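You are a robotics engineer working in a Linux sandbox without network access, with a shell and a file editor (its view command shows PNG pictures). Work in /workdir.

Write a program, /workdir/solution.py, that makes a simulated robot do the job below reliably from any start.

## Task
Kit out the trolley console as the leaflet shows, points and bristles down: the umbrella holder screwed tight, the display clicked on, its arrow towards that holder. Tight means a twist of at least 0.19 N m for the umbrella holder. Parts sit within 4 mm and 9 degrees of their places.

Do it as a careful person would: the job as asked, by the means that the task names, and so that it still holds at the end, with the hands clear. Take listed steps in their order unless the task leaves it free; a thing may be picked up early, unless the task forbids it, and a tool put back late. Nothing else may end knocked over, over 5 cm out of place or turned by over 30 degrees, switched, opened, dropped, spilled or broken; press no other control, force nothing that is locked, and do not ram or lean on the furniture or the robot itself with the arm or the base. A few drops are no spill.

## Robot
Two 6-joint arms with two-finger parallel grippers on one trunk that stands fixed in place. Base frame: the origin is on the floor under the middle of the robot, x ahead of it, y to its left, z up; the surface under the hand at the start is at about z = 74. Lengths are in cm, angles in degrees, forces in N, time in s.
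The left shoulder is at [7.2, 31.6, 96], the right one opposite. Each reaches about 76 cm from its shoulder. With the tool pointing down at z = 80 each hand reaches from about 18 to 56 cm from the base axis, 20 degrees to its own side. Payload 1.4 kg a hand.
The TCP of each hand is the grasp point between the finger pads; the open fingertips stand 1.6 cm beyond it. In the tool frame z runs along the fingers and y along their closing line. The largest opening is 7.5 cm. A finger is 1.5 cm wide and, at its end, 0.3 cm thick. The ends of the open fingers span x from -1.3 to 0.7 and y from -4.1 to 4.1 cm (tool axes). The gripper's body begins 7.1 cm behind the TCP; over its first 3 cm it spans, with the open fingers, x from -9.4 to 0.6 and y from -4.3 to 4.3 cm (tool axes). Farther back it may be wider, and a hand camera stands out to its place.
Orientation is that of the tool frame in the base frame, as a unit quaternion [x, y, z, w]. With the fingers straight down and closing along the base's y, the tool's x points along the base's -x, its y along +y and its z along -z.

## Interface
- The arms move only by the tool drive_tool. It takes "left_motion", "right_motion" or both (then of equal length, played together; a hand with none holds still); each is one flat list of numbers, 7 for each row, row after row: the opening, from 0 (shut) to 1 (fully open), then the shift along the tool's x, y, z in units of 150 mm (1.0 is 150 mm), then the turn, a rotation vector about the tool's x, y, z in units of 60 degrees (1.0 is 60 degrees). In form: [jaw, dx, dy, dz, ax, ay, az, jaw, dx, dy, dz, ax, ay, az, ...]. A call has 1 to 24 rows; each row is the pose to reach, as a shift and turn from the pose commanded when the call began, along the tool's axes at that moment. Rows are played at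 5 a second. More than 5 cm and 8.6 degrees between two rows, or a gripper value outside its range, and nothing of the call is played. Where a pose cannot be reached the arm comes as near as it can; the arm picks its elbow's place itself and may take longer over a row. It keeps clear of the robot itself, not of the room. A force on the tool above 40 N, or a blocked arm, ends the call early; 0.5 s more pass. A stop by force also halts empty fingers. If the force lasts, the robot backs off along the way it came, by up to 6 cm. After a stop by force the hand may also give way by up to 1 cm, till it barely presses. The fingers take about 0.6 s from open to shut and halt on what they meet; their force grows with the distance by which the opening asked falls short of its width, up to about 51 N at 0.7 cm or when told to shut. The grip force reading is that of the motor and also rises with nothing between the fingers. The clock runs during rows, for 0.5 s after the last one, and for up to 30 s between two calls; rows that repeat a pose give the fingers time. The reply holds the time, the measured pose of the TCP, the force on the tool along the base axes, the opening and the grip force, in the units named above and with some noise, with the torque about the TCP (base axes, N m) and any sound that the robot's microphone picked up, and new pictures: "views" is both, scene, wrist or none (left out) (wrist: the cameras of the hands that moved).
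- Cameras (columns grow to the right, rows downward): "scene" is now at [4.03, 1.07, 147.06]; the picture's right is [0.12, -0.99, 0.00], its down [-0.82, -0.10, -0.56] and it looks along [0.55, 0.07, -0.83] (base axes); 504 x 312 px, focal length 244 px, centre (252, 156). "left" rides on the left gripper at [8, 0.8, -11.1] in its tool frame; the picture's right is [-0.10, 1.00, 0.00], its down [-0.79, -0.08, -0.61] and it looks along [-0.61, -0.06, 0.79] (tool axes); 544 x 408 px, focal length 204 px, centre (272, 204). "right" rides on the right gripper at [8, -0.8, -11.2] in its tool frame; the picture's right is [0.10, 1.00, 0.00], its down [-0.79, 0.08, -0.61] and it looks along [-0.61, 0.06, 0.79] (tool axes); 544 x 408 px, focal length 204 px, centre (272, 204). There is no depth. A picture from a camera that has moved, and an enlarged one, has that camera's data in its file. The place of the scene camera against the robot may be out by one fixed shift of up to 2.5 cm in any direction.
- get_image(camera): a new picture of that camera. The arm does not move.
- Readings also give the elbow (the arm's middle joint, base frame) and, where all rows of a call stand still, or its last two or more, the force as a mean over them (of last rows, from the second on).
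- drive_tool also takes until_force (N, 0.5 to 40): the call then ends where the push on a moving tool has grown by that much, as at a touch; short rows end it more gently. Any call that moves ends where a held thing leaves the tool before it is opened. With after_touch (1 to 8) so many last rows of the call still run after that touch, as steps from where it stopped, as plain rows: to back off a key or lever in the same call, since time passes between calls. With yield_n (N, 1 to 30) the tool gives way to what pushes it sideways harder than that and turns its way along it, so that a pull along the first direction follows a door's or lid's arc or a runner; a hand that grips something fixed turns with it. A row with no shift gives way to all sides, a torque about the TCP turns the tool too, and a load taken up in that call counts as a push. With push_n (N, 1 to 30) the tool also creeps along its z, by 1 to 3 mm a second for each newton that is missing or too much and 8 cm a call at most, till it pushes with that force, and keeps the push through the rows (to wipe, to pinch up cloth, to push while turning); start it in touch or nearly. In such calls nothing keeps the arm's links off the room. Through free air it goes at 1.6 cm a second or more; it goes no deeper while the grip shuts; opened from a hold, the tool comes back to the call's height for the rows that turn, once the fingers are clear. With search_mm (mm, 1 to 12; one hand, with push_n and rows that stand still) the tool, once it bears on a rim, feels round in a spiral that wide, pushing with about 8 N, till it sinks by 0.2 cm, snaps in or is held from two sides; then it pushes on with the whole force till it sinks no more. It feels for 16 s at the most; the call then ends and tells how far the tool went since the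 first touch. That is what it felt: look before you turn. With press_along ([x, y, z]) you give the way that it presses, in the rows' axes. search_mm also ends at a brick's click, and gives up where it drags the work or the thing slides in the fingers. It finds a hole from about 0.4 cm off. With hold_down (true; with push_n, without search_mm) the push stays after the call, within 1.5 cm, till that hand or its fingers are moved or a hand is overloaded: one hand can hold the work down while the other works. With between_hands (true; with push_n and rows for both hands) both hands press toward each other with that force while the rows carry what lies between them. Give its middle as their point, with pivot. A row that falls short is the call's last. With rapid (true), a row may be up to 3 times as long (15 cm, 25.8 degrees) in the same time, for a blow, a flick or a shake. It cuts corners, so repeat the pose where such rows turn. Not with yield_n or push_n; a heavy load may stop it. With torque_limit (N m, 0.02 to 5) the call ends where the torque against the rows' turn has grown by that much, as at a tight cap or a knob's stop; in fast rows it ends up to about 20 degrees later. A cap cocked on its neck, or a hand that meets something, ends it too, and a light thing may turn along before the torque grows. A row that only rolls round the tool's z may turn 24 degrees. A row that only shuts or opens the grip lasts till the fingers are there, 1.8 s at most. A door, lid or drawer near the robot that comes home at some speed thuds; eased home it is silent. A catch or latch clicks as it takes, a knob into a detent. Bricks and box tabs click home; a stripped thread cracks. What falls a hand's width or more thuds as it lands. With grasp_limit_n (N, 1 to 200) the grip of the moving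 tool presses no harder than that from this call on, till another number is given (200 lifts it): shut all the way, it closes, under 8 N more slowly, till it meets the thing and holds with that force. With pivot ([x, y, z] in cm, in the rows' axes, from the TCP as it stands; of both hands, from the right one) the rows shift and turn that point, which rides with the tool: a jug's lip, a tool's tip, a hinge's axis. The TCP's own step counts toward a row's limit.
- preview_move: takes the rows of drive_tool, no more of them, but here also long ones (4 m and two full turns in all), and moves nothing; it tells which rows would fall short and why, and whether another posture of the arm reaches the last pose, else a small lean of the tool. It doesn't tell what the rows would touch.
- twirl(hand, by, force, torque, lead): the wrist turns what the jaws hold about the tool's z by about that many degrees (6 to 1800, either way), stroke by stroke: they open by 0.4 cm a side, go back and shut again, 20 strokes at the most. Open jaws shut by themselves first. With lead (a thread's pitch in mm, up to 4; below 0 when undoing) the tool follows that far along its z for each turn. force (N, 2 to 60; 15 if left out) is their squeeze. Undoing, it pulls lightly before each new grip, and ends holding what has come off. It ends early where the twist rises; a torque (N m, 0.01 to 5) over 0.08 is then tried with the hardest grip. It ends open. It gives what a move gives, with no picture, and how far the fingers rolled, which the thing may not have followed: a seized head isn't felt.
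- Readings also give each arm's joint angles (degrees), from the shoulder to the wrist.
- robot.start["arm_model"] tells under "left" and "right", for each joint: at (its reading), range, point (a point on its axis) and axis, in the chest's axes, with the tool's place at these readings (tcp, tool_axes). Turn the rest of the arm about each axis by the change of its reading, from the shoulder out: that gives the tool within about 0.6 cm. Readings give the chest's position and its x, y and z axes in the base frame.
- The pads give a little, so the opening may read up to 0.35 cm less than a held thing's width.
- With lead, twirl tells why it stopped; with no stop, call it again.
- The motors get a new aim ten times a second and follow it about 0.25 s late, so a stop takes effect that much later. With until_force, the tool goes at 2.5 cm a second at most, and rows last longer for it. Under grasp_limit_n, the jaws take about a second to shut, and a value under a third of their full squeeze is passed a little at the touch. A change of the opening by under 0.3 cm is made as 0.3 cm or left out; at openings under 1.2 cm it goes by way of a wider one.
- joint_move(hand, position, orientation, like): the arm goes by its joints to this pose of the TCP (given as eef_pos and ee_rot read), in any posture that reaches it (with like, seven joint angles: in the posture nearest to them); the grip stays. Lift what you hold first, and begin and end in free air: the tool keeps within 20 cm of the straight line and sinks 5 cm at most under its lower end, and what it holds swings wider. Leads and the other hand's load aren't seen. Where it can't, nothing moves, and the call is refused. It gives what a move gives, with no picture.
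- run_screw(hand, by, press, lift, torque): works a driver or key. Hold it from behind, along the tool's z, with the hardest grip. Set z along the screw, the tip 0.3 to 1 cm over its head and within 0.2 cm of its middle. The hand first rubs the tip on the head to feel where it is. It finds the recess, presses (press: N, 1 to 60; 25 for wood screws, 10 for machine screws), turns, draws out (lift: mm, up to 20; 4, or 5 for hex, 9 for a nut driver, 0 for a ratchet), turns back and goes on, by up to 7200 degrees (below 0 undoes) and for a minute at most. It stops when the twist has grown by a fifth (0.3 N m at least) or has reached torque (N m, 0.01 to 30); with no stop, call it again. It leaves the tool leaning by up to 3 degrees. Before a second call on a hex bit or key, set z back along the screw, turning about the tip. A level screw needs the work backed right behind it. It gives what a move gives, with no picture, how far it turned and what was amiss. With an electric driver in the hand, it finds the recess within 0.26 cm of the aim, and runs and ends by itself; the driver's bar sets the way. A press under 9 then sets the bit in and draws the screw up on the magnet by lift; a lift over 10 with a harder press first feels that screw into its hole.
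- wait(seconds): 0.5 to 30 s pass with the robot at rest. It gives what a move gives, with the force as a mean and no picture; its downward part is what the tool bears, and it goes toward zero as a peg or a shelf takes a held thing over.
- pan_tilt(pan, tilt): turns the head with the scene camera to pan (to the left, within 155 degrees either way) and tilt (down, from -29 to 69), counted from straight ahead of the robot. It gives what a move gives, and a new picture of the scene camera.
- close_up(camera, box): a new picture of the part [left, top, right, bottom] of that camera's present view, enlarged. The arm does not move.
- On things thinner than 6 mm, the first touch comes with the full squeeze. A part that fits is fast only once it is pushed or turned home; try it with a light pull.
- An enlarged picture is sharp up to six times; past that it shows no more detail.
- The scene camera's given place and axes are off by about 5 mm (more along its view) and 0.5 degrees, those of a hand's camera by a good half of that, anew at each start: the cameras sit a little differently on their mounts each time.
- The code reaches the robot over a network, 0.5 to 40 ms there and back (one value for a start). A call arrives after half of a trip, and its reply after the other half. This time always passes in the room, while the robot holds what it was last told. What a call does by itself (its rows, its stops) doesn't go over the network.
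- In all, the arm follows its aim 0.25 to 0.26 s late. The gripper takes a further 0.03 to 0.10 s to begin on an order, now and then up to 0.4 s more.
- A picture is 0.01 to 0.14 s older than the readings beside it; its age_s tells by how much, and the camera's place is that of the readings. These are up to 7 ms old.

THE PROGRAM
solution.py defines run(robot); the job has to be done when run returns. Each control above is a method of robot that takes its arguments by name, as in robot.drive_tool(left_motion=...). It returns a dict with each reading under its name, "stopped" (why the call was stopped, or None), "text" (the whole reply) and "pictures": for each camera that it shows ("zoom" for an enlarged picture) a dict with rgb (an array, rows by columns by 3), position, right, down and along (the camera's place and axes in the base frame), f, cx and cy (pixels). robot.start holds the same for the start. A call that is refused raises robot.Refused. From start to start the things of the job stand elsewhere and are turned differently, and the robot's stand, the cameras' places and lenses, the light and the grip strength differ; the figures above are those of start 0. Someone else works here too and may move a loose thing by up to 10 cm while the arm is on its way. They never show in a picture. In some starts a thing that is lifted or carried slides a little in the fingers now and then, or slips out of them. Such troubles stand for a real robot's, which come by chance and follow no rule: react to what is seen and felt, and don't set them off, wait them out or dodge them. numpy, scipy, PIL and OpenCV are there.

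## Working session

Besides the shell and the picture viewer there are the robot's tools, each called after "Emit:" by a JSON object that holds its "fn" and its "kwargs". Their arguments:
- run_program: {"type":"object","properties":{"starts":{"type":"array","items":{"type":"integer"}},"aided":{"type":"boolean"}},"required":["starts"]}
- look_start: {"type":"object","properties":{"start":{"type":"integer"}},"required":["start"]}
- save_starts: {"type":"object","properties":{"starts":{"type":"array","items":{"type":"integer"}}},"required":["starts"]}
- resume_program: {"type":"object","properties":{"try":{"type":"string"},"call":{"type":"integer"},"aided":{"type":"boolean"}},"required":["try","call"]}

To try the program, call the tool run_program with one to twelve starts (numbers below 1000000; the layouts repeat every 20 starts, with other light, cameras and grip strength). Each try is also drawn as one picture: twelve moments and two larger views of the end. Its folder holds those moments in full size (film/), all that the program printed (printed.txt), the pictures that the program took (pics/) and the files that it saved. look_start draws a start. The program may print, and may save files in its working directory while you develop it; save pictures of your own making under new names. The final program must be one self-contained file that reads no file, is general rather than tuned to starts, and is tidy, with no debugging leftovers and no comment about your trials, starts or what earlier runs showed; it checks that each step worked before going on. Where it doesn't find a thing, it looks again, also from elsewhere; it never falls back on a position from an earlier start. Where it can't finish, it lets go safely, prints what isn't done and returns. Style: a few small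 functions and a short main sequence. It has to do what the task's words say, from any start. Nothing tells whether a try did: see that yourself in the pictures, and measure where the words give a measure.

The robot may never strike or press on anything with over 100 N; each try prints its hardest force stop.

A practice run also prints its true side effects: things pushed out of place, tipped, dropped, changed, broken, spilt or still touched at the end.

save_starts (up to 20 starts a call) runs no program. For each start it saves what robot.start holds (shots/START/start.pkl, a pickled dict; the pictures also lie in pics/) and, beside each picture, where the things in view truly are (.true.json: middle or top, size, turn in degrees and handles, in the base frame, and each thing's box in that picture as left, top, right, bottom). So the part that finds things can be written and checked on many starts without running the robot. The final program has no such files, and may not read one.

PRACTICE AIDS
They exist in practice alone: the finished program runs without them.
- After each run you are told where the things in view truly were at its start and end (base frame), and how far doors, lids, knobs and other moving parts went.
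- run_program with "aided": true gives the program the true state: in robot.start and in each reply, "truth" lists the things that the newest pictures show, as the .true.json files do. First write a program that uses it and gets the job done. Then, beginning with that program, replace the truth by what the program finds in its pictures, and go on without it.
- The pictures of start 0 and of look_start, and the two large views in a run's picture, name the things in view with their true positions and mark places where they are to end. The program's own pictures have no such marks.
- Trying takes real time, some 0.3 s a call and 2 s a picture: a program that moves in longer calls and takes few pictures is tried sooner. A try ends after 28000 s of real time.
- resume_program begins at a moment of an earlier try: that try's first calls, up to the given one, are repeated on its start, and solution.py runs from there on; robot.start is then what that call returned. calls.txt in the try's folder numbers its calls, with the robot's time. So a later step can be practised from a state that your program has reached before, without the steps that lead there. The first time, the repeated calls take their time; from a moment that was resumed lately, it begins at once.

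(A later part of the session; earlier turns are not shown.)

Emit:
{"fn": "run_program", "kwargs": {"starts": [42,48,49,53,55,56,57,58,63,65,66,72], "aided": true}}

```text
start 42: the program ran to its end; ended at 991 s after 823 calls; force stops 0; side effects: none; picture: runs/036_start42/film.png
truly, at the start (base frame, cm): trolley console middle [44.1, 1.9, 76.4], turned 9.0 degrees; match ball middle [49.2, 19.9, 78.0], turned 176.0 degrees; match ball middle [50.1, 32.3, 78.0], turned -134.0 degrees; match ball middle [49.6, 26.1, 78.0], turned -84.0 degrees; long tee middle [33.4, 33.9, 77.9], turned -94.0 degrees; long tee middle [32.7, 25.2, 77.9], turned -94.0 degrees; long tee middle [32.4, 20.8, 77.9], turned -94.0 degrees; long tee middle [37.5, 29.2, 77.9], turned -94.0 degrees; short tee middle [33.0, 29.6, 77.1], turned -94.0 degrees; short tee middle [37.9, 33.6, 77.1], turned -94.0 degrees; score pencil middle [37.1, 24.9, 78.9], turned -94.0 degrees; marker pen middle [36.9, 20.4, 79.2], turned -94.0 degrees; marker chip middle [42.5, 22.2, 76.4], turned -94.0 degrees; marker chip middle [43.2, 31.2, 76.4], turned -94.0 degrees; pitch fork middle [38.6, -20.1, 78.2], turned -113.0 degrees; groove cleaner middle [36.6, -24.6, 78.9], turned -113.0 degrees
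truly, at the end (base frame, cm): trolley console middle [42.6, -0.8, 76.4], turned -102.0 degrees; match ball middle [39.4, 10.3, 78.1], turned -177.0 degrees; match ball middle [44.7, 9.2, 78.1], turned -141.0 degrees; match ball middle [50.0, 8.0, 78.1], turned -31.0 degrees; long tee middle [36.8, 3.2, 78.3], turned -24.0 degrees; long tee middle [36.2, 0.5, 78.3], turned -26.0 degrees; long tee middle [35.6, -2.3, 78.3], turned -176.0 degrees; long tee middle [37.3, 5.9, 78.3], turned -27.0 degrees; short tee middle [34.5, -7.8, 77.5], turned -176.0 degrees; short tee middle [35.0, -5.1, 77.5], turned 63.0 degrees; score pencil middle [45.0, 4.4, 79.3], turned -27.0 degrees; marker pen middle [48.6, 3.5, 79.6], turned -132.0 degrees; marker chip middle [40.5, 3.7, 78.0], turned -102.0 degrees; marker chip middle [39.2, -2.2, 78.0], turned -102.0 degrees; pitch fork middle [34.6, -10.5, 78.6], turned -102.0 degrees; groove cleaner middle [38.4, -7.3, 79.4], turned -102.0 degrees

start 48: the program ran to its end; ended at 1061 s after 850 calls; force stops 0; side effects: none; picture: runs/036_start48/film.png
truly, at the start (base frame, cm): trolley console middle [52.7, 2.4, 76.4], turned -87.0 degrees; match ball middle [55.5, 25.3, 78.0], turned 179.0 degrees; match ball middle [55.7, 37.7, 78.0], turned -131.0 degrees; match ball middle [55.6, 31.5, 78.0], turned -81.0 degrees; long tee middle [38.9, 38.4, 77.9], turned -91.0 degrees; long tee middle [38.8, 29.6, 77.9], turned -91.0 degrees; long tee middle [38.7, 25.2, 77.9], turned -91.0 degrees; long tee middle [43.3, 33.9, 77.9], turned -91.0 degrees; short tee middle [38.8, 34.0, 77.1], turned -91.0 degrees; short tee middle [43.4, 38.3, 77.1], turned -91.0 degrees; score pencil middle [43.2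, 29.6, 78.9], turned -91.0 degrees; marker pen middle [43.2, 25.1, 79.2], turned -91.0 degrees; marker chip middle [48.7, 27.2, 76.4], turned -91.0 degrees; marker chip middle [48.9, 36.2, 76.4], turned -91.0 degrees; pitch fork middle [35.1, -25.7, 78.2], turned -67.0 degrees; groove cleaner middle [37.0, -30.3, 78.9], turned -67.0 degrees
truly, at the end (base frame, cm): trolley console middle [38.6, -1.3, 76.4], turned -92.0 degrees; match ball middle [33.6, 9.0, 78.1], turned -122.0 degrees; match ball middle [38.9, 8.9, 78.1], turned -87.0 degrees; match ball middle [44.4, 8.7, 78.1], turned -33.0 degrees; long tee middle [32.1, 1.6, 78.3], turned 34.0 degrees; long tee middle [32.0, -1.2, 78.3], turned -38.0 degrees; long tee middle [31.8, -3.9, 78.3], turned -127.0 degrees; long tee middle [32.2, 4.3, 78.3], turned 9.0 degrees; short tee middle [31.8, -9.6, 77.5], turned -77.0 degrees; short tee middle [31.8, -6.8, 77.5], turned -137.0 degrees; score pencil middle [39.8, 4.1, 79.2], turned 28.0 degrees; marker pen middle [43.7, 4.0, 79.6], turned -77.0 degrees; marker chip middle [35.7, 2.7, 78.0], turned -91.0 degrees; marker chip middle [35.6, -3.3, 78.0], turned -92.0 degrees; pitch fork middle [32.3, -12.3, 78.6], turned 86.0 degrees; groove cleaner middle [35.6, -8.4, 79.4], turned -17.0 degrees

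start 49: the program ran to its end; ended at 1203 s after 930 calls; force stops 1, the hardest at 40 N; side effects: none; picture: runs/036_start49/film.png
truly, at the start (base frame, cm): trolley console middle [60.2, -2.2, 76.4], turned 90.0 degrees; match ball middle [59.5, 19.7, 78.0], turned 151.0 degrees; match ball middle [65.6, 30.5, 78.0], turned -159.0 degrees; match ball middle [62.6, 25.1, 78.0], turned -109.0 degrees; long tee middle [51.2, 39.1, 77.9], turned -119.0 degrees; short tee middle [55.1, 36.9, 77.1], turned -119.0 degrees; score pencil middle [50.7, 29.3, 78.9], turned -119.0 degrees; marker pen middle [48.6, 25.4, 79.2], turned -119.0 degrees; marker chip middle [54.5, 24.6, 76.4], turned -119.0 degrees; marker chip middle [58.9, 32.4, 76.4], turned -119.0 degrees; pitch fork middle [40.2, -30.1, 78.2], turned -73.0 degrees; groove cleaner middle [41.6, -34.9, 78.9], turned -73.0 degrees; laser finder middle [51.6, -28.0, 81.5], turned -73.0 degrees; score card middle [60.6, -33.2, 79.9], turned -73.0 degrees; distance display middle [44.3, -40.3, 77.2], turned -73.0 degrees; umbrella holder middle [51.3, -38.2, 81.1], turned -73.0 degrees
truly, at the end (base frame, cm): trolley console middle [43.2, -3.8, 76.4], turned -95.0 degrees; match ball middle [38.7, 6.9, 78.1], turned 145.0 degrees; match ball middle [43.9, 6.3, 78.1], turned -135.0 degrees; match ball middle [49.5, 6.0, 78.1], turned 151.0 degrees; long tee middle [36.8, -0.5, 78.3], turned -66.0 degrees; long tee middle [36.6, -3.3, 78.3], turned -21.0 degrees; long tee middle [36.3, -6.1, 78.3], turned -155.0 degrees; long tee middle [37.0, 2.2, 78.3], turned -155.0 degrees; short tee middle [35.9, -11.7, 77.5], turned 100.0 degrees; short tee middle [36.1, -8.9, 77.5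], turned 70.0 degrees; score pencil middle [44.8, 1.7, 79.2], turned -156.0 degrees; marker pen middle [48.6, 1.2, 79.6], turned -109.0 degrees; marker chip middle [40.5, 0.1, 78.0], turned 85.0 degrees; marker chip middle [39.9, -5.8, 78.0], turned 85.0 degrees; pitch fork middle [36.2, -14.4, 78.6], turned 84.0 degrees; groove cleaner middle [39.7, -10.7, 79.4], turned -134.0 degrees

start 53: the program ran to its end; ended at 1052 s after 834 calls; force stops 0; side effects: none; picture: runs/036_start53/film.png
truly, at the start (base frame, cm): trolley console middle [51.5, -0.7, 76.4], turned 40.0 degrees; match ball middle [57.2, 19.9, 78.0], turned 174.0 degrees; match ball middle [58.5, 32.2, 78.0], turned -136.0 degrees; match ball middle [57.9, 26.1, 78.0], turned -86.0 degrees; long tee middle [40.9, 25.7, 77.9], turned -96.0 degrees; long tee middle [40.4, 21.3, 77.9], turned -96.0 degrees; score pencil middle [45.3, 25.3, 78.9], turned -96.0 degrees; marker pen middle [44.9, 20.8, 79.2], turned -96.0 degrees; marker chip middle [50.6, 22.4, 76.4], turned -96.0 degrees; marker chip middle [51.6, 31.3, 76.4], turned -96.0 degrees; pitch fork middle [36.2, -28.8, 78.2], turned -76.0 degrees; groove cleaner middle [37.3, -33.6, 78.9], turned -76.0 degrees; laser finder middle [47.7, -27.1, 81.5], turned -76.0 degrees; score card middle [56.5, -32.8, 79.9], turned -76.0 degrees; distance display middle [39.8, -39.2, 77.2], turned -76.0 degrees; umbrella holder middle [46.9, -37.4, 81.1], turned -76.0 degrees
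truly, at the end (base frame, cm): trolley console middle [40.3, -3.5, 76.4], turned -95.0 degrees; match ball middle [35.7, 7.0, 78.1], turned -110.0 degrees; match ball middle [41.1, 6.6, 78.1], turned -60.0 degrees; match ball middle [46.6, 6.1, 78.1], turned -23.0 degrees; long tee middle [33.9, -0.3, 78.3], turned 11.0 degrees; long tee middle [33.6, -3.1, 78.3], turned -49.0 degrees; long tee middle [33.5, -5.8, 78.3], turned -139.0 degrees; long tee middle [34.2, 2.5, 78.3], turned 11.0 degrees; short tee middle [33.0, -11.4, 77.5], turned -169.0 degrees; short tee middle [33.2, -8.6, 77.5], turned 71.0 degrees; score pencil middle [41.8, 1.8, 79.2], turned 10.0 degrees; marker pen middle [45.7, 1.6, 79.6], turned -95.0 degrees; marker chip middle [37.6, 0.7, 78.0], turned -96.0 degrees; marker chip middle [37.0, -5.3, 78.0], turned -95.0 degrees; pitch fork middle [33.4, -14.2, 78.6], turned 86.0 degrees; groove cleaner middle [36.8, -10.4, 79.4], turned -140.0 degrees

start 55: the program ran to its end; ended at 1446 s after 1188 calls; force stops 5, the hardest at 47 N; side effects: tc tray on the floor; tc ball0 on the floor; tc ball2 on the floor; tc tee0 on the floor; tc tee1 on the floor; tc tee2 on the floor; picture: runs/036_start55/film.png
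truly, at the start (base frame, cm): trolley console middle [65.5, -4.0, 76.4], turned -20.0 degrees; match ball middle [63.9, 21.5, 78.0], turned -176.0 degrees; match ball middle [63.1, 33.9, 78.0], turned -126.0 degrees; match ball middle [63.5, 27.7, 78.0], turned -76.0 degrees; long tee middle [46.3, 33.2, 77.9], turned -86.0 degrees; long tee middle [46.9, 24.4, 77.9], turned -86.0 degrees; long tee middle [47.1, 20.0, 77.9], turned -86.0 degrees; long tee middle [51.0, 29.1, 77.9], turned -86.0 degrees; short tee middle [46.6, 28.8, 77.1], turned -86.0 degrees; short tee middle [50.8, 33.5, 77.1], turned -86.0 degrees; score pencil middle [51.3, 24.8, 78.9], turned -86.0 degrees; marker pen middle [51.6, 20.3, 79.2], turned -86.0 degrees; marker chip middle [57.0, 22.9, 76.4], turned -86.0 degrees; marker chip middle [56.4, 31.8, 76.4], turned -86.0 degrees; pitch fork middle [53.1, -26.0, 78.2], turned -89.0 degrees; groove cleaner middle [53.1, -31.0, 78.9], turned -89.0 degrees
truly, at the end (base frame, cm): trolley console middle [26.7, 5.3, 11.0], turned 69.0 degrees; match ball middle [-28.1, 185.7, 2.1], turned -168.0 degrees; match ball middle [19.4, -0.5, 6.7], turned 169.0 degrees; match ball middle [-80.1, -146.5, 2.1], turned -97.0 degrees; long tee middle [-15.2, 21.9, 0.4], turned 115.0 degrees; long tee middle [-34.5, 47.3, 0.4], turned 79.0 degrees; long tee middle [-28.0, 48.8, 0.4], turned -76.0 degrees; long tee middle [-32.0, 45.9, 0.6], turned 15.0 degrees; short tee middle [27.7, 11.0, 17.6], turned 69.0 degrees; score pencil middle [17.7, 3.2, 5.0], turned -126.0 degrees; marker pen middle [21.8, 1.4, 6.0], turned -88.0 degrees; marker chip middle [6.6, 17.2, 0.2], turned 67.0 degrees; marker chip middle [20.6, 16.4, 0.2], turned 106.0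 degrees; groove cleaner middle [25.4, 13.6, 13.3], turned 53.0 degrees; laser finder middle [22.3, 8.8, 7.6], turned -120.0 degrees; score card middle [70.5, -33.6, 79.9], turned -90.0 degrees

start 56: the program ran to its end; ended at 1638 s after 1440 calls; force stops 0; side effects: none; picture: runs/036_start56/film.png
truly, at the start (base frame, cm): trolley console middle [50.7, 3.9, 76.4], turned 89.0 degrees; match ball middle [62.0, 38.5, 78.0], turned -146.0 degrees; match ball middle [55.1, 48.8, 78.0], turned -96.0 degrees; match ball middle [58.5, 43.6, 78.0], turned -46.0 degrees; long tee middle [40.9, 39.8, 77.9], turned -56.0 degrees; long tee middle [45.8, 32.5, 77.9], turned -56.0 degrees; long tee middle [48.2, 28.8, 77.9], turned -56.0 degrees; long tee middle [47.1, 38.7, 77.9], turned -56.0 degrees; short tee middle [43.3, 36.2, 77.1], turned -56.0 degrees; short tee middle [44.6, 42.3, 77.1], turned -56.0 degrees; score pencil middle [49.4, 35.0, 78.9], turned -56.0 degrees; marker pen middle [51.9, 31.3, 79.2], turned -56.0 degrees; marker chip middle [55.3, 36.2, 76.4], turned -56.0 degrees; marker chip middle [50.3, 43.7, 76.4], turned -56.0 degrees; pitch fork middle [46.7, -16.8, 78.2], turned -96.0 degrees; groove cleaner middle [46.0, -21.8, 78.9], turned -96.0 degrees
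truly, at the end (base frame, cm): trolley console middle [41.3, 3.1, 76.4], turned -90.0 degrees; match ball middle [35.9, 13.2, 78.1], turned -149.0 degrees; match ball middle [41.2, 13.2, 78.1], turned -159.0 degrees; match ball middle [46.7, 13.3, 78.1], turned -111.0 degrees; long tee middle [34.6, 5.7, 78.3], turned -76.0 degrees; long tee middle [34.6, 3.1, 78.3], turned -76.0 degrees; long tee middle [34.6, 0.1, 78.3], turned -46.0 degrees; long tee middle [34.6, 8.7, 78.3], turned -82.0 degrees; short tee middle [34.7, -5.4, 77.5], turned -165.0 degrees; short tee middle [34.7, -2.6, 77.5], turned -121.0 degrees; score pencil middle [42.4, 8.6, 79.2], turned -75.0 degrees; marker pen middle [46.4, 8.6, 79.6], turned -61.0 degrees; marker chip middle [38.3, 7.0, 78.0], turned -91.0 degrees; marker chip middle [38.2, 1.0, 78.0], turned -90.0 degrees; pitch fork middle [35.3, -8.1, 78.6], turned -92.0 degrees; groove cleaner middle [38.5, -4.1, 79.4], turned 35.0 degrees

start 57: the program ran to its end; ended at 994 s after 807 calls; force stops 0; side effects: none; picture: runs/036_start57/film.png
truly, at the start (base frame, cm): trolley console middle [49.5, 0.1, 76.4], turned 0.0 degrees; match ball middle [47.6, 16.6, 78.0], turned -179.0 degrees; match ball middle [47.4, 29.0, 78.0], turned -129.0 degrees; match ball middle [47.5, 22.8, 78.0], turned -79.0 degrees; long tee middle [30.6, 29.1, 77.9], turned -89.0 degrees; long tee middle [30.8, 20.3, 77.9], turned -89.0 degrees; long tee middle [30.8, 15.9, 77.9], turned -89.0 degrees; long tee middle [35.2, 24.8, 77.9], turned -89.0 degrees; short tee middle [30.7, 24.7, 77.1], turned -89.0 degrees; short tee middle [35.1, 29.2, 77.1], turned -89.0 degrees; score pencil middle [35.2, 20.4, 78.9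], turned -89.0 degrees; marker pen middle [35.4, 16.0, 79.2], turned -89.0 degrees; marker chip middle [40.8, 18.2, 76.4], turned -89.0 degrees; marker chip middle [40.7, 27.2, 76.4], turned -89.0 degrees; pitch fork middle [36.5, -26.5, 78.2], turned -111.0 degrees; groove cleaner middle [34.6, -31.1, 78.9], turned -111.0 degrees
truly, at the end (base frame, cm): trolley console middle [41.3, -3.1, 76.4], turned -96.0 degrees; match ball middle [37.2, 7.6, 78.1], turned -127.0 degrees; match ball middle [42.5, 7.0, 78.1], turned -77.0 degrees; match ball middle [47.7, 6.4, 78.1], turned -25.0 degrees; long tee middle [35.0, 0.3, 78.3], turned 39.0 degrees; long tee middle [34.8, -2.4, 78.3], turned 39.0 degrees; long tee middle [34.5, -5.2, 78.3], turned -111.0 degrees; long tee middle [35.4, 3.1, 78.3], turned 39.0 degrees; short tee middle [33.8, -10.8, 77.5], turned -81.0 degrees; short tee middle [34.1, -8.1, 77.5], turned -127.0 degrees; score pencil middle [43.1, 2.3, 79.2], turned -22.0 degrees; marker pen middle [47.0, 1.7, 79.6], turned -66.0 degrees; marker chip middle [38.8, 1.1, 78.0], turned -96.0 degrees; marker chip middle [38.1, -4.9, 78.0], turned -96.0 degrees; pitch fork middle [34.0, -13.5, 78.6], turned -97.0 degrees; groove cleaner middle [37.7, -9.9, 79.4], turned -69.0 degrees

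start 58: the program ran to its end; ended at 1205 s after 923 calls; force stops 0; side effects: none; picture: runs/036_start58/film.png
truly, at the start (base frame, cm): trolley console middle [54.2, -0.9, 76.4], turned 80.0 degrees; match ball middle [60.1, 19.8, 78.0], turned 164.0 degrees; match ball middle [63.4, 31.7, 78.0], turned -146.0 degrees; match ball middle [61.8, 25.7, 78.0], turned -96.0 degrees; long tee middle [47.4, 36.6, 77.9], turned -106.0 degrees; long tee middle [43.8, 23.9, 77.9], turned -106.0 degrees; short tee middle [51.7, 35.4, 77.1], turned -106.0 degrees; score pencil middle [49.3, 27.0, 78.9], turned -106.0 degrees; marker pen middle [48.2, 22.7, 79.2], turned -106.0 degrees; marker chip middle [54.0, 23.3, 76.4], turned -106.0 degrees; marker chip middle [56.5, 32.0, 76.4], turned -106.0 degrees; pitch fork middle [39.2, -28.7, 78.2], turned -78.0 degrees; groove cleaner middle [40.1, -33.6, 78.9], turned -78.0 degrees; laser finder middle [50.7, -27.6, 81.5], turned -78.0 degrees; score card middle [59.3, -33.7, 79.9], turned -78.0 degrees; distance display middle [42.3, -39.3, 77.2], turned -78.0 degrees
truly, at the end (base frame, cm): trolley console middle [43.4, -2.8, 76.4], turned -94.0 degrees; match ball middle [38.6, 7.7, 78.1], turned -123.0 degrees; match ball middle [43.9, 7.4, 78.1], turned -148.0 degrees; match ball middle [49.3, 7.0, 78.1], turned 142.0 degrees; long tee middle [36.9, 0.3, 78.3], turned 25.0 degrees; long tee middle [36.8, -2.5, 78.3], turned 25.0 degrees; long tee middle [36.6, -5.2, 78.3], turned -124.0 degrees; long tee middle [37.2, 3.1, 78.3], turned 25.0 degrees; short tee middle [36.3, -10.9, 77.5], turned 102.0 degrees; short tee middle [36.4, -8.1, 77.5], turned -124.0 degrees; score pencil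 middle [44.9, 2.7, 79.3], turned 27.0 degrees; marker pen middle [48.7, 2.4, 79.6], turned -78.0 degrees; marker chip middle [40.6, 1.3, 78.0], turned -94.0 degrees; marker chip middle [40.2, -4.9, 78.0], turned 87.0 degrees; pitch fork middle [36.7, -13.6, 78.6], turned 85.0 degrees; groove cleaner middle [40.1, -9.8, 79.4], turned 16.0 degrees

start 63: the program ran to its end; ended at 1134 s after 895 calls; force stops 0; side effects: none; picture: runs/036_start63/film.png
truly, at the start (base frame, cm): trolley console middle [64.1, -7.3, 76.4], turned -162.0 degrees; match ball middle [61.0, 12.2, 78.0], turned 172.0 degrees; match ball middle [62.7, 24.5, 78.0], turned -138.0 degrees; match ball middle [61.9, 18.3, 78.0], turned -88.0 degrees; long tee middle [46.1, 27.1, 77.9], turned -98.0 degrees; long tee middle [44.9, 18.4, 77.9], turned -98.0 degrees; long tee middle [44.3, 14.0, 77.9], turned -98.0 degrees; long tee middle [49.9, 22.1, 77.9], turned -98.0 degrees; short tee middle [45.5, 22.7, 77.1], turned -98.0 degrees; short tee middle [50.5, 26.5, 77.1], turned -98.0 degrees; score pencil middle [49.3, 17.9, 78.9], turned -98.0 degrees; marker pen middle [48.8, 13.4, 79.2], turned -98.0 degrees; marker chip middle [54.5, 14.8, 76.4], turned -98.0 degrees; marker chip middle [55.7, 23.7, 76.4], turned -98.0 degrees; pitch fork middle [47.4, -31.9, 78.2], turned -81.0 degrees; groove cleaner middle [48.1, -36.9, 78.9], turned -81.0 degrees
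truly, at the end (base frame, cm): trolley console middle [48.6, -4.3, 76.4], turned -95.0 degrees; match ball middle [44.2, 6.3, 78.1], turned -170.0 degrees; match ball middle [49.6, 5.9, 78.1], turned -94.0 degrees; match ball middle [54.7, 5.3, 78.1], turned -160.0 degrees; long tee middle [42.3, -1.0, 78.3], turned -49.0 degrees; long tee middle [42.1, -4.0, 78.3], turned -134.0 degrees; long tee middle [41.8, -6.8, 78.3], turned -104.0 degrees; long tee middle [42.5, 1.7, 78.3], turned 14.0 degrees; short tee middle [41.3, -12.3, 77.5], turned -94.0 degrees; short tee middle [41.5, -9.5, 77.5], turned 146.0 degrees; score pencil middle [50.1, 1.1, 79.3], turned -50.0 degrees; marker pen middle [54.0, 0.7, 79.6], turned -65.0 degrees; marker chip middle [46.0, -0.2, 78.0], turned -95.0 degrees; marker chip middle [45.4, -6.4, 78.0], turned 86.0 degrees; pitch fork middle [41.7, -15.0, 78.6], turned 84.0 degrees; groove cleaner middle [45.2, -11.3, 79.4], turned 96.0 degrees

start 65: the program ran to its end; ended at 1004 s after 795 calls; force stops 0; side effects: none; picture: runs/036_start65/film.png
truly, at the start (base frame, cm): trolley console middle [52.0, -3.8, 76.4], turned -5.0 degrees; match ball middle [62.9, 12.9, 78.0], turned 173.0 degrees; match ball middle [64.3, 25.2, 78.0], turned -137.0 degrees; match ball middle [63.6, 19.1, 78.0], turned -87.0 degrees; long tee middle [47.7, 27.6, 77.9], turned -97.0 degrees; long tee middle [46.7, 18.9, 77.9], turned -97.0 degrees; long tee middle [46.1, 14.5, 77.9], turned -97.0 degrees; long tee middle [51.6, 22.7, 77.9], turned -97.0 degrees; short tee middle [47.2, 23.2, 77.1], turned -97.0 degrees; short tee middle [52.2, 27.1, 77.1], turned -97.0 degrees; score pencil middle [51.1, 18.4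, 78.9], turned -97.0 degrees; marker pen middle [50.6, 14.0, 79.2], turned -97.0 degrees; marker chip middle [56.3, 15.5, 76.4], turned -97.0 degrees; marker chip middle [57.4, 24.4, 76.4], turned -97.0 degrees; pitch fork middle [38.5, -21.8, 78.2], turned -103.0 degrees; groove cleaner middle [37.3, -26.6, 78.9], turned -103.0 degrees
truly, at the end (base frame, cm): trolley console middle [39.0, -1.9, 76.4], turned -103.0 degrees; match ball middle [36.0, 9.2, 78.1], turned 170.0 degrees; match ball middle [41.3, 7.9, 78.1], turned -142.0 degrees; match ball middle [46.5, 6.9, 78.1], turned 177.0 degrees; long tee middle [33.2, 2.2, 78.3], turned -14.0 degrees; long tee middle [32.6, -0.5, 78.3], turned -13.0 degrees; long tee middle [32.0, -3.2, 78.3], turned -13.0 degrees; long tee middle [33.7, 5.0, 78.3], turned -16.0 degrees; short tee middle [30.7, -8.8, 77.5], turned -88.0 degrees; short tee middle [31.3, -6.0, 77.5], turned -133.0 degrees; score pencil middle [41.4, 3.2, 79.3], turned -13.0 degrees; marker pen middle [45.1, 2.3, 79.6], turned -118.0 degrees; marker chip middle [37.0, 2.5, 78.0], turned -103.0 degrees; marker chip middle [35.5, -3.5, 78.0], turned 78.0 degrees; pitch fork middle [30.5, -11.5, 78.6], turned -104.0 degrees; groove cleaner middle [34.6, -8.3, 79.4], turned -103.0 degrees

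start 66: the program ran to its end; ended at 1161 s after 881 calls; force stops 0; side effects: none; picture: runs/036_start66/film.png
truly, at the start (base frame, cm): trolley console middle [64.2, -3.8, 76.4], turned 95.0 degrees; match ball middle [53.9, 19.6, 78.0], turned 147.0 degrees; match ball middle [60.6, 30.0, 78.0], turned -163.0 degrees; match ball middle [57.2, 24.8, 78.0], turned -113.0 degrees; long tee middle [46.7, 39.5, 77.9], turned -123.0 degrees; long tee middle [42.0, 32.1, 77.9], turned -123.0 degrees; long tee middle [39.6, 28.4, 77.9], turned -123.0 degrees; short tee middle [44.4, 35.8, 77.1], turned -123.0 degrees; score pencil middle [45.7, 29.8, 78.9], turned -123.0 degrees; marker pen middle [43.3, 25.9, 79.2], turned -123.0 degrees; marker chip middle [49.1, 24.8, 76.4], turned -123.0 degrees; marker chip middle [54.0, 32.3, 76.4], turned -123.0 degrees; pitch fork middle [56.2, -24.5, 78.2], turned -108.0 degrees; groove cleaner middle [54.6, -29.2, 78.9], turned -108.0 degrees; laser finder middle [66.8, -29.2, 81.5], turned -108.0 degrees; score card middle [71.2, -38.7, 79.9], turned -108.0 degrees
truly, at the end (base frame, cm): trolley console middle [43.4, -2.1, 76.4], turned -94.0 degrees; match ball middle [39.0, 8.5, 78.1], turned 70.0 degrees; match ball middle [44.2, 8.1, 78.1], turned 165.0 degrees; match ball middle [49.7, 7.6, 78.1], turned 95.0 degrees; long tee middle [37.1, 1.1, 78.3], turned -139.0 degrees; long tee middle [36.8, -1.7, 78.3], turned -139.0 degrees; long tee middle [36.6, -4.5, 78.3], turned -109.0 degrees; long tee middle [37.2, 3.9, 78.3], turned -139.0 degrees; short tee middle [36.2, -10.1, 77.5], turned 100.0 degrees; short tee middle [36.4, -7.3, 77.5], turned -125.0 degrees; score pencil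 middle [45.0, 3.3, 79.3], turned -140.0 degrees; marker pen middle [48.9, 3.0, 79.6], turned -64.0 degrees; marker chip middle [40.7, 1.8, 78.0], turned 86.0 degrees; marker chip middle [40.2, -4.2, 78.0], turned 86.0 degrees; pitch fork middle [36.5, -12.7, 78.6], turned -95.0 degrees; groove cleaner middle [40.1, -9.1, 79.4], turned -88.0 degrees

start 72: the program ran to its end; ended at 1044 s after 838 calls; force stops 0; side effects: none; picture: runs/036_start72/film.png
truly, at the start (base frame, cm): trolley console middle [52.1, -15.9, 76.4], turned -150.0 degrees; match ball middle [63.8, 15.6, 78.0], turned -152.0 degrees; match ball middle [57.9, 26.5, 78.0], turned -102.0 degrees; match ball middle [60.8, 21.1, 78.0], turned -52.0 degrees; long tee middle [42.9, 18.9, 77.9], turned -62.0 degrees; long tee middle [47.1, 11.1, 77.9], turned -62.0 degrees; long tee middle [49.2, 7.3, 77.9], turned -62.0 degrees; long tee middle [49.0, 17.2, 77.9], turned -62.0 degrees; short tee middle [45.0, 15.0, 77.1], turned -62.0 degrees; short tee middle [46.9, 21.0, 77.1], turned -62.0 degrees; score pencil middle [51.0, 13.3, 78.9], turned -62.0 degrees; marker pen middle [53.2, 9.4, 79.2], turned -62.0 degrees; marker chip middle [57.0, 13.9, 76.4], turned -62.0 degrees; marker chip middle [52.7, 21.9, 76.4], turned -62.0 degrees; pitch fork middle [49.3, -37.9, 78.2], turned -86.0 degrees; groove cleaner middle [49.6, -42.9, 78.9], turned -86.0 degrees
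truly, at the end (base frame, cm): trolley console middle [43.3, -12.6, 76.4], turned -95.0 degrees; match ball middle [38.7, -2.0, 78.1], turned -170.0 degrees; match ball middle [44.2, -2.4, 78.1], turned -105.0 degrees; match ball middle [49.4, -3.0, 78.1], turned -40.0 degrees; long tee middle [36.9, -9.4, 78.3], turned -127.0 degrees; long tee middle [36.7, -12.2, 78.3], turned -53.0 degrees; long tee middle [36.4, -15.0, 78.3], turned -126.0 degrees; long tee middle [37.2, -6.6, 78.3], turned 24.0 degrees; short tee middle [36.0, -20.6, 77.5], turned -170.0 degrees; short tee middle [36.2, -17.8, 77.5], turned -95.0 degrees; score pencil middle [44.8, -7.2, 79.3], turned -36.0 degrees; marker pen middle [48.7, -7.5, 79.6], turned -65.0 degrees; marker chip middle [40.7, -8.5, 78.0], turned -95.0 degrees; marker chip middle [40.0, -14.4, 78.0], turned -95.0 degrees; pitch fork middle [36.3, -23.3, 78.6], turned -96.0 degrees; groove cleaner middle [39.8, -19.6, 79.4], turned 58.0 degrees
```

```bash
cd /workdir; ./sm 036
```

```text
## 036_start42 pecks 5 1 1 1 1 1 1 1 1 1 1 1 1 1 1 1 1 1 1 1snap 3slid real 1278
long tee 4 [343] VERDICT ? ? 1 0 0 ? ? 1 1 1 2 1 2 1 1 1 1 1 1
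## 036_start48 pecks 1 1 1 1 1 6 1 1 1 1 1 1 1 1 1 1 1 1 1 1snap 1slid real 1390
long tee 4 [346] VERDICT ? ? 1 0 1 ? ? 1 2 1 1 1 0 1 0 2 0 0 1
## 036_start49 pecks 1 1 1 1 1 1 1 1 1 1 1 1 1 1 1 1 1 1 1 1snap 2slid real 1489
 [17] TEXT 64 stopped in row 4 (right hand): the force on the tool passed its limit at 40 N (the readings are from after the stop); t
long tee 4 [356] VERDICT ? ? 1 2 1 ? ? 1 2 1 2 1 1 0 0 1 0 1 1
## 036_start53 pecks 4 1 1 1 1 3 1 1 1 1 1 1 1 1 1 1 1 1 1 1snap 0slid real 1315
long tee 4 [352] VERDICT ? ? 1 1 1 ? ? 0 2 2 2 1 0 0 1 0 1 1 0
## 036_start55 pecks 4 1 1 1 1 0 1 1 1 1 1 1 1 1 1 1 1 1 1 0 1snap 2slid real 2228
score card cal [116] Trouble: the score card is out of reach
score card cal [116] Trouble: the score card is out of reach
score card cal [116] Trouble: the score card is out of reach
score card cal [116] Trouble: the score card is out of reach
score card cal [116] Trouble: the score card is out of reach
score card cal [116] Trouble: the score card is out of reach
score card cal [116] Trouble: the score card is out of reach
score card cal [116] Trouble: the score card is out of reach
## 036_start56 pecks 2 1 1 1 1 4 1 1 1 1 1 1 1 1 1 1 1 1 1 0 1snap 1slid real 2219
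 [12] Trouble: things are not where they were
 [12] TRUTH trolley console [43.5, 6.1, 76.4] -108.00 0
laser finder c [156] Trouble: things are not where they were
laser finder c [411] Trouble: the laser finder is not where it was
laser finder c [458] Trouble: the laser finder is not where it was
laser finder c [505] Trouble: the laser finder is not where it was
laser finder c [552] Trouble: the laser finder is not where it was
laser finder c [599] Trouble: the laser finder is not where it was
## 036_start57 pecks 1 1 1 1 1 2 1 1 1 1 1 1 1 1 1 1 1 1 1 1snap 0slid real 1250
long tee 4 [336] VERDICT ? ? 1 1 2 ? ? 2 1 1 1 1 2 1 0 1 1 0 1
## 036_start58 pecks 1 1 1 1 1 1 1 1 1 1 1 1 1 1 1 1 1 1 1 1snap 1slid real 1514
 [9] Trouble: things are not where they were
 [9] TRUTH trolley console [60.5, -2.4, 76.4] 78.00 0
long tee 4 [351] VERDICT ? ? 2 2 1 ? 1 1 1 1 1 1 0 ? 1 1 0 1 0
## 036_start63 pecks 1 1 1 1 1 1 1 1 1 1 1 1 1 1 1 1 1 1 1 1snap 2slid real 1495
long tee 4 [347] VERDICT ? ? 2 1 1 ? 0 1 2 2 1 1 1 ? 1 2 2 1 0
## 036_start65 pecks 1 1 1 1 1 1 1 1 1 1 1 1 1 1 1 1 1 1 1 1snap 2slid real 1304
long tee 4 [335] VERDICT ? ? 1 1 1 ? 2 0 1 2 1 1 1 ? 1 1 1 0 1
## 036_start66 pecks 1 1 1 1 1 1 1 1 1 1 1 1 1 1 1 1 1 1 1 1snap 3slid real 1478
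long tee 4 [342] VERDICT ? ? 2 1 2 ? 0 1 1 1 1 1 1 ? 0 0 0 1 0
## 036_start72 pecks 1 1 1 1 1 1 1 1 1 1 1 1 1 1 1 1 1 1 1 1snap 1slid real 1383
long tee 4 [345] VERDICT ? ? 2 1 1 ? 1 1 2 2 1 1 1 ? 1 1 1 1 0
```

```bash
cd /workdir && ls runs | tail -15 && wc -l src/*.py && cat lg pt sm
```

```text
033_start43
034_start43
035_start52
036_start42
036_start48
036_start49
036_start53
036_start55
036_start56
036_start57
036_start58
036_start63
036_start65
036_start66
036_start72
  131 src/a_geometry.py
  113 src/b_shapes.py
  152 src/c_kit.py
  178 src/d_vision.py
   67 src/debug.py
  164 src/e_arm.py
   28 src/exp0.py
    9 src/exp1.py
   25 src/exp2.py
   22 src/exp3.py
   23 src/exp4.py
   24 src/exp5.py
    6 src/exp6.py
   14 src/exp7.py
   20 src/exp8.py
  195 src/f_bench.py
  262 src/g_plan.py
  275 src/h_steps.py
   87 src/i_main.py
 1795 total
#!/bin/bash
# lg START [run]: compact log
d=$(ls -d /workdir/runs/${2:-*}_start$1 /workdir/runs/${2:-*}_start$1_* 2>/dev/null | sort | tail -1); sed 's/  */ /g; s/\b0\././g; s/\[ /[/g; s/ \]/]/g' $d/printed.txt | cut -c1-${W:-330}
#!/bin/bash
# pt START "part name" [run]: log of one part
./lg $1 "$3" | awk -v p="$2" '/^=====/&&!/tight|on clip/{on=index($0,p)} on' | grep -v -E "${X:-route|\] look}" | cut -c1-${W:-130} | head -${N:-30}
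#!/bin/bash
# sm RUN: troubles per start
for d in /workdir/runs/$1_*; do echo "## $(basename $d) pecks $(awk '/^=====/{if(s)printf "%d ",n;n=0;s=1} /^ peck/{n++} END{print n}' $d/printed.txt) $(grep -c 'heard: snap' $d/printed.txt)snap $(grep -c SLID $d/printed.txt)slid $(grep ^real $d/printed.txt | cut -c1-9)"; awk '/^=====/{p=$2" "$3" "$4} /^ *\[[0-9]+\]/{n=$1} /Trouble|FAILED|NOT SEATED|TRUTH|VERDICT|Error|done/||(/TEXT/&&!/torque grew|snap/){print substr(p,1,14), n, substr($0,1,'${W:-130}')}' $d/printed.txt | sed 's/  */ /g' | head -${N:-8}; done
```

```bash
cd /workdir && cat src/i_main.py src/h_steps.py
```

```text
# ---------------------------------------------------------------- the job

def look_round(bench):
    """Take the arms out of the picture and find the console and the blocks; tells whether they were found."""
    for pan, tilt in (0, 56), (0, 48), (15, 60), (-15, 60):
        try:
            for arm in bench.arms:
                swing(arm, arm.rest_pose)
            bench.survey(pan, tilt)
            return True
        except Trouble as trouble:
            print("Trouble:", trouble)
    return False


def stand_back(bench):
    """Free the fingers, take the hands out of the way and look where the console and the blocks are."""
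    for arm in bench.arms:
        if gap_between(arm.pose, arm.rest_pose)[0] > 3:
            arm.move(arm.pose)
            arm.open(0 if arm.held else arm.opening + 1.0)
            if arm.held and not arm.holds(arm.held):
                arm.lose()
            arm.move(arm.raised(arm.aim, 2))
    for arm in bench.arms:
        rest(bench, arm)
    for base in bench.bases:
        refind(bench, base)


def let_go(bench):
    """Set down what a hand still holds where it was taken."""
    for arm in bench.arms:
        if arm.held:
            rest(bench, arm)
            bench.look(arm)
            arm.move(arm.held.taken_from @ inv(arm.held.local), speed=2, until_force=12)
            arm.lose()
    stand_back(bench)


def inspect(bench):
    """With the hands clear, see that all parts are still in their places."""
    stand_back(bench)
    for part in bench.group(bench.console)[1:]:
        before = part.local
        part.missing, part.local = bench.confirm(part, spread(0.2, 4)) < 0.3, before


def persist(bench, task, *things):
    """Do a step; after a mishap, stand back, look and try it again. Tells whether it was done."""
    for attempt in range(4):
        try:
            if attempt:
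                stand_back(bench)
            task(bench, *things)
            return True
        except (Trouble, ValueError, IndexError, bench.robot.Refused) as trouble:
            print("Trouble:", trouble)
            if not isinstance(trouble, Trouble): print(traceback.format_exc())  #D
            snapshot(bench)  #D
    return False


def kit_out(bench):
    for part in bench.parts:
        if not part.seated: checkpoint(bench, part.name)  #D
        for _ in range(2):
            if not part.seated and not persist(bench, put, part):
                persist(bench, let_go)
        if part is bench.finder:
            persist(bench, tow_back)


def run(robot):
    bench = Bench(robot)
    if look_round(bench) and all(persist(bench, calibrate, arm) for arm in bench.arms):
        persist(bench, bring_console_near)
        for _ in range(2):
            kit_out(bench)
            if persist(bench, inspect) and all(part.seated for part in bench.parts):
                break
    left_over = [part.name for part in bench.parts if not part.seated]
    print("Not done: " + ", ".join(left_over) if left_over else "The console is kitted out.")
    verdict(bench)  #D


# ---------------------------------------------------------------- getting ready

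def rest(bench, arm):
    """Take an arm out of the way; one that holds a part keeps it over where it took it."""
    goal = arm.raised(arm.held.taken_from @ inv(arm.held.local), LIFT) if arm.held else arm.rest_pose
    if gap_between(arm.aim, goal)[0] > 2:
        travel(bench, arm, goal)


def calibrate(bench, arm):
    """Learn where the hand's camera sits, from the fingers in its picture, and how the arm's readings err."""
    inward = -1 if arm is bench.left else 1
    views = []
    for y, heading, lean in ((0, -20, 15), (15, 60, 25)):
        swing(arm, tool_pose(SHOULDER[arm.side] + [34, y * inward, 1], heading * inward, lean))
        views.append(bench.look(arm))
    for view in views:
        view.camera = arm.pose @ arm.mount
    fit = Fit(views, [arm.hand], [], view.camera, spread([0.3, 0.3, 0.55], 0.3))
    keep("fingers", fit)  #D
    arm.mount = inv(fit.motion @ arm.pose) @ view.camera
    arm.doubt[6:9, 6:9] += 0.3 * np.eye(3)
    bench.look(arm)
    rest(bench, arm)


def refind(bench, base):
    """Look where a base stands now."""
    seen = bench.follow(base, bench.from_above(base.pose[:3, 3] + 3 * UP), 1.5, 5)
    say("  refind", base.name, seen, base.pose[:2, 3], yaw_of(base.pose))  #D
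    if seen < 0.44:
        bench.search(base, bench.from_above())


def locate(bench, arm, thing):
    """See from near by just how a thing stands; a second camera and a wider search settle a doubt."""
    things = bench.group(thing)
    fit = Fit([bench.look(arm)], things, bench.besides(things), thing.pose, thing.play)
    if thing in bench.parts and (fit.seen < 0.6 or thing.parent is None):
        wider = Fit(two_views(bench, arm, thing, bench.ground(thing)), things, bench.besides(things), thing.pose, 3 * thing.play)
        say("  wider", fit.seen, wider.seen)  #D
        fit = wider if wider.seen > fit.seen - 0.1 else fit
    keep("waiting " + thing.name, fit)  #D
    if fit.seen < 0.35:
        raise Missing(thing)
    thing.pose = fit.motion @ thing.pose


def reach(bench, arm, thing, grip, opening, over):
    """Bring the open fingers down round a thing, looking on the way."""
    arm.jaw = min(opening, 7.5)
    travel(bench, arm, arm.raised(thing.pose @ grip, over))
    locate(bench, arm, thing)
    for height in (over - 1, 0):
        goal = arm.raised(thing.pose @ grip, height)
        for _ in range(5):
            touched = arm.move(goal, speed=4) or arm.force[2] > 10
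            if touched:
                arm.move(shifted(arm.pose, GIVE * arm.force))
            if not height or gap_between(arm.pose, goal)[0] > 0.22:
                bench.look(arm, bench.ground(thing))
            say(" reach", height, step_between(goal, arm.pose) * [1, 1, 1, 57, 57, 57], arm.force)  #D
            if gap_between(arm.pose, goal)[0] < 0.22 or touched:
                break
        if gap_between(arm.pose, goal)[0] > 0.6:
            raise Trouble(f"the fingers do not get round the {thing.name}")


def drag(bench, arm, base, path, opening):
    """Grip a base and slide it through poses; the soft arm is told to go as much farther as it lags."""
    grip = inv(base.pose) @ arm.pose
    arm.open(0)
    for goal in [*path[1:], path[-1]]:
        arm.nudge(goal @ grip, speed=5)
        base.pose = upright(arm.pose @ inv(grip), TABLE)
        say(" drag", step_between(goal, arm.pose @ inv(grip)) * [1, 1, 1, 57, 57, 57], gap_between(arm.pose, arm.aim), arm.force, arm.moment, arm.opening, arm.reply["stopped"])  #D
        if gap_between(arm.pose, arm.aim)[0] > 7:
            break
    arm.move(base.pose @ grip)
    arm.open(opening)
    arm.move(shifted(arm.aim, 3 * UP))
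    rest(bench, arm)
    for moved in bench.bases:
        refind(bench, moved)


def bring_console_near(bench):
    for _ in range(6):
        plan = next_drag(bench)
        if plan is None:
            return
        arm, grip, width, path = plan
        say("pinch", arm.side, width, grip[:2, 3], len(path), path[-1, :2, 3], yaw_of(path[-1]))  #D
        reach(bench, arm, bench.console, grip, width + 1.8, 4)
        drag(bench, arm, bench.console, path, width + 1.5)


def tow(bench, path):
    """Slide the gear block by the cleaner that sticks in it."""
    arm, handle = bench.right, bench.cleaner
    options = shifted(grips(handle)[::2, :7].reshape(-1, 4, 4), -2 * UP)
    value = merit(bench, arm, path[::5] @ handle.local @ options[:, None], 3.0, [handle]).min(1)
    if value.max() < 0:
        raise Trouble("the gear block is out of reach")
    reach(bench, arm, handle, options[value.argmax()], 3.0, 5.5)
    drag(bench, arm, bench.gear_block, path, 3.5)


def tow_back(bench):
    while bench.towed:
        tow(bench, np.array([bench.gear_block.pose, *bench.towed[-1][-2::-1]]))
        bench.towed.pop()


# ---------------------------------------------------------------- taking and placing

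def pick(bench, arm, part):
    grip = choose_grip(bench, arm, part)
    while grip is None and part in (bench.card, bench.finder) and part.parent is part.block and len(bench.towed) < 2:
        path = towing_path(bench)
        tow(bench, path)
        bench.towed.append(path)
        grip = choose_grip(bench, arm, part)
    if grip is None:
        raise Trouble(f"the {part.name} is out of reach")
    part.tried.append(grip)
    reach(bench, arm, part, grip, part.width + 1.0, part.length - part.height + 2.5)
    arm.open(0)
    say("gripped", arm.opening, arm.reply[arm.side + "_grasp_force"])  #D
    measure(bench, arm, part, bench.ground(part))
    part.attach(arm.hand)
    arm.held, part.taken_from = part, part.pose


def two_views(bench, arm, part, ground):
    """Near pictures of a part by the hand's camera and the scene camera, both set right by what stands round it."""
    close = bench.look(arm, ground, bench.from_hand(arm, carry(part.pose, [2 * UP])[0], 9))
    above = bench.from_above(part.middle, 10)
    above.camera = inv(Fit([above], ground, bench.besides(ground), part.pose, spread(0.2, 0.3)).motion) @ above.camera
    return [close, above]


def measure(bench, arm, part, ground):
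    """See where the hand is and how the part sits in it: as before, or slid in the fingers."""
    if not arm.holds(part):
        raise Missing(part)
    views, best = two_views(bench, arm, part, ground), None
    for doubt in spread(0.12, 1.5), spread([0.5, 0.15, 0.5], [2, 8, 1.5]), spread([1, 0.15, 1], [2, 20, 1.5]):
        if best is None or best.seen < (0.8 if arm.held else 0.5):
            fit = Fit(views, [part], bench.besides([part]), arm.pose @ PAD, doubt)
            if best and fit.seen > best.seen + 0.05: say("   SLID", best.seen, fit.seen, fit.x * [1, 1, 1, 57, 57, 57])  #D
            best = fit if best is None or fit.seen > best.seen + 0.05 else best
    keep(part.name, best, part, bench.besides([part]))  #D
    if best.seen < 0.3:
        raise Trouble(f"the {part.name} is not seen in the fingers")
    part.pose = best.motion @ part.pose


def hover(bench, arm, part, rim):
    """Bring a part over its place; gives the pose in which to let it go."""
    seats = seat_for(bench, part) @ pose(yaw=part.spins)
    tools = seats @ inv(part.local)
    value = placing_merit(bench, arm, part, tools)
    if value.max() < -2:
        raise Trouble(f"the place of the {part.name} is out of reach")
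    seat = seats[(value - 0.1 * abs(value) * times_tried(part, tools)).argmax()]
    part.tried.append(seat @ inv(part.local))
    say("hover", value.max(), arm.angles(seat @ inv(part.local))[0])  #D
    travel(bench, arm, upright(seat, rim + 2.5) @ inv(part.local))
    bench.look(arm, bench.group(bench.console))
    arm.move(upright(seat, rim + 1.2) @ inv(part.local))
    measure(bench, arm, part, bench.group(bench.console))
    return seat


def sink(arm, part, seat, rim):
    """Lower a held part in short steps, pushing as hard as a tight fit needs; tells whether it got past the rim."""
    height = foot = (arm.aim @ part.local)[2, 3]
    push = 0.0
    for _ in range(40):
        freely = foot < rim - 0.5 and push < 3
        height -= np.clip(foot - seat[2, 3] - 0.1, 0.3, 0.7) if freely else 0.3
        arm.move(arm.braced(upright(seat, height) @ inv(part.local), (push > 3) * min(push + 2, 18)), speed=2 if freely else 0.8)
        push = arm.force[2]
        foot, aside = part.pose[2, 3] + GIVE * push, norm((part.pose - seat)[:2, 3])
        say(" step", step_between(upright(seat, rim), part.pose) * [1, 1, 1, 57, 57, 57], gap_between(arm.pose, arm.aim)[1], arm.force)  #D
        clicked = part.clips and "snap" in str(arm.reply.get("heard"))
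        part.fast |= clicked
        blocked = push > (4.5 if foot > rim - 0.2 or aside > 1.2 else 32) or arm.stopped
        if clicked or blocked or foot < seat[2, 3] + (0.2 if push < 3 and not part.clips else -0.4):
            break
    if push > 3:
        arm.move(upright(seat, foot) @ inv(part.local))
    return part.fast if part.clips else foot < rim - 0.4


def insert(bench, part):
    """Take a part and put it into its place; where it bears on the rim, lift it and aim anew."""
    arm, rim = bench.arm_for(part), TABLE + part.rim
    rest(bench, bench.other(arm))
    if arm.held is None:
        half_way_in = part.parent is bench.console
        pick(bench, arm, part)
        if half_way_in and sink(arm, part, seat_for(bench, part), rim):
            return release(bench, arm, part)
        arm.move(shifted(arm.aim, LIFT * UP), speed=4)
        say("lifted", arm.opening, arm.force, arm.pose[:3, 3] - arm.aim[:3, 3])  #D
    refind(bench, bench.console)
    seat = hover(bench, arm, part, rim)
    for peck in range(14):
        aim = shifted(seat, 0.055 * np.sqrt(max(peck - 1, 0)) * np.array([np.cos(2.4 * peck), np.sin(2.4 * peck), 0]))
        arm.move(upright(aim, rim + 0.3) @ inv(part.local), speed=3)
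        measure(bench, arm, part, bench.group(bench.console))
        arm.move(upright(aim, rim + 0.25) @ inv(part.local), speed=1)
        say(" peck", peck, step_between(seat, aim)[:2])  #D
        if sink(arm, part, aim, rim):
            return release(bench, arm, part)
    raise Trouble(f"the {part.name} does not go in")


def release(bench, arm, part):
    """Let a part go and see how it stands; till then it counts as missing."""
    arm.open(part.width + 0.9)
    arm.held, part.parent, part.local, part.missing = None, bench.console, part.place, True
    arm.move(shifted(arm.aim, min(part.length - part.height + 2, LIFT) * UP), speed=5)
    if bench.gauge(part, two_views(bench, arm, part, bench.ground(part))) < 0.35:
        raise Missing(part)
    part.missing = False


def wind_up(arm, part):
    """Turn the gripped holder on by single degrees; tells whether it stands a firm twist."""
    for _ in range(12):
        arm.drive([part.pose @ pose(yaw=-1.2) @ inv(part.pose) @ arm.aim])
        say("  wind", yaw_of(arm.aim), yaw_of(arm.pose), arm.moment)  #D
        if arm.moment[2] > TIGHT:
            return True
    return False


def screw(bench):
    """Turn the holder down its stud, stroke by stroke, while the other hand holds the console."""
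    arm, helper, part = bench.right, bench.left, bench.holder
    pinch, width = steadying_pinch(bench, helper)
    reach(bench, helper, bench.console, pinch, width + 1.8, 4)
    helper.open(0)
    stroke = longest_stroke(bench, arm, part)
    reach(bench, arm, part, stroke[0], part.width + 1.2, 4)
    way = part.pose @ stroke
    for _ in range(600 // len(way)):
        arm.open(0)
        part.fast = bool(arm.drive(shifted(way, -0.2 * UP), torque_limit=0.3)) and wind_up(arm, part)
        say(" turn", arm.stopped, step_between(arm.aim, arm.pose) * [1, 1, 1, 57, 57, 57], arm.force, arm.moment)  #D
        if part.fast:
            break
        arm.open(part.width + 1.2)
        arm.drive(way[abs(wrap(yaw_of(way) - yaw_of(arm.aim))).argmin()::-1])
    arm.move(arm.pose)
    helper.open(width + 1.5)
    helper.move(shifted(helper.aim, 3 * UP))
    rest(bench, helper)
    release(bench, arm, part)


def put(bench, part):
    if part.missing:
        bench.seek(part)
    if part.parent is not bench.console or not (part.seated or part is bench.holder):
        insert(bench, part)
    if part is bench.holder and not part.seated:
        screw(bench)
    if not part.seated:
        raise Trouble(f"the {part.name} does not sit right")
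```

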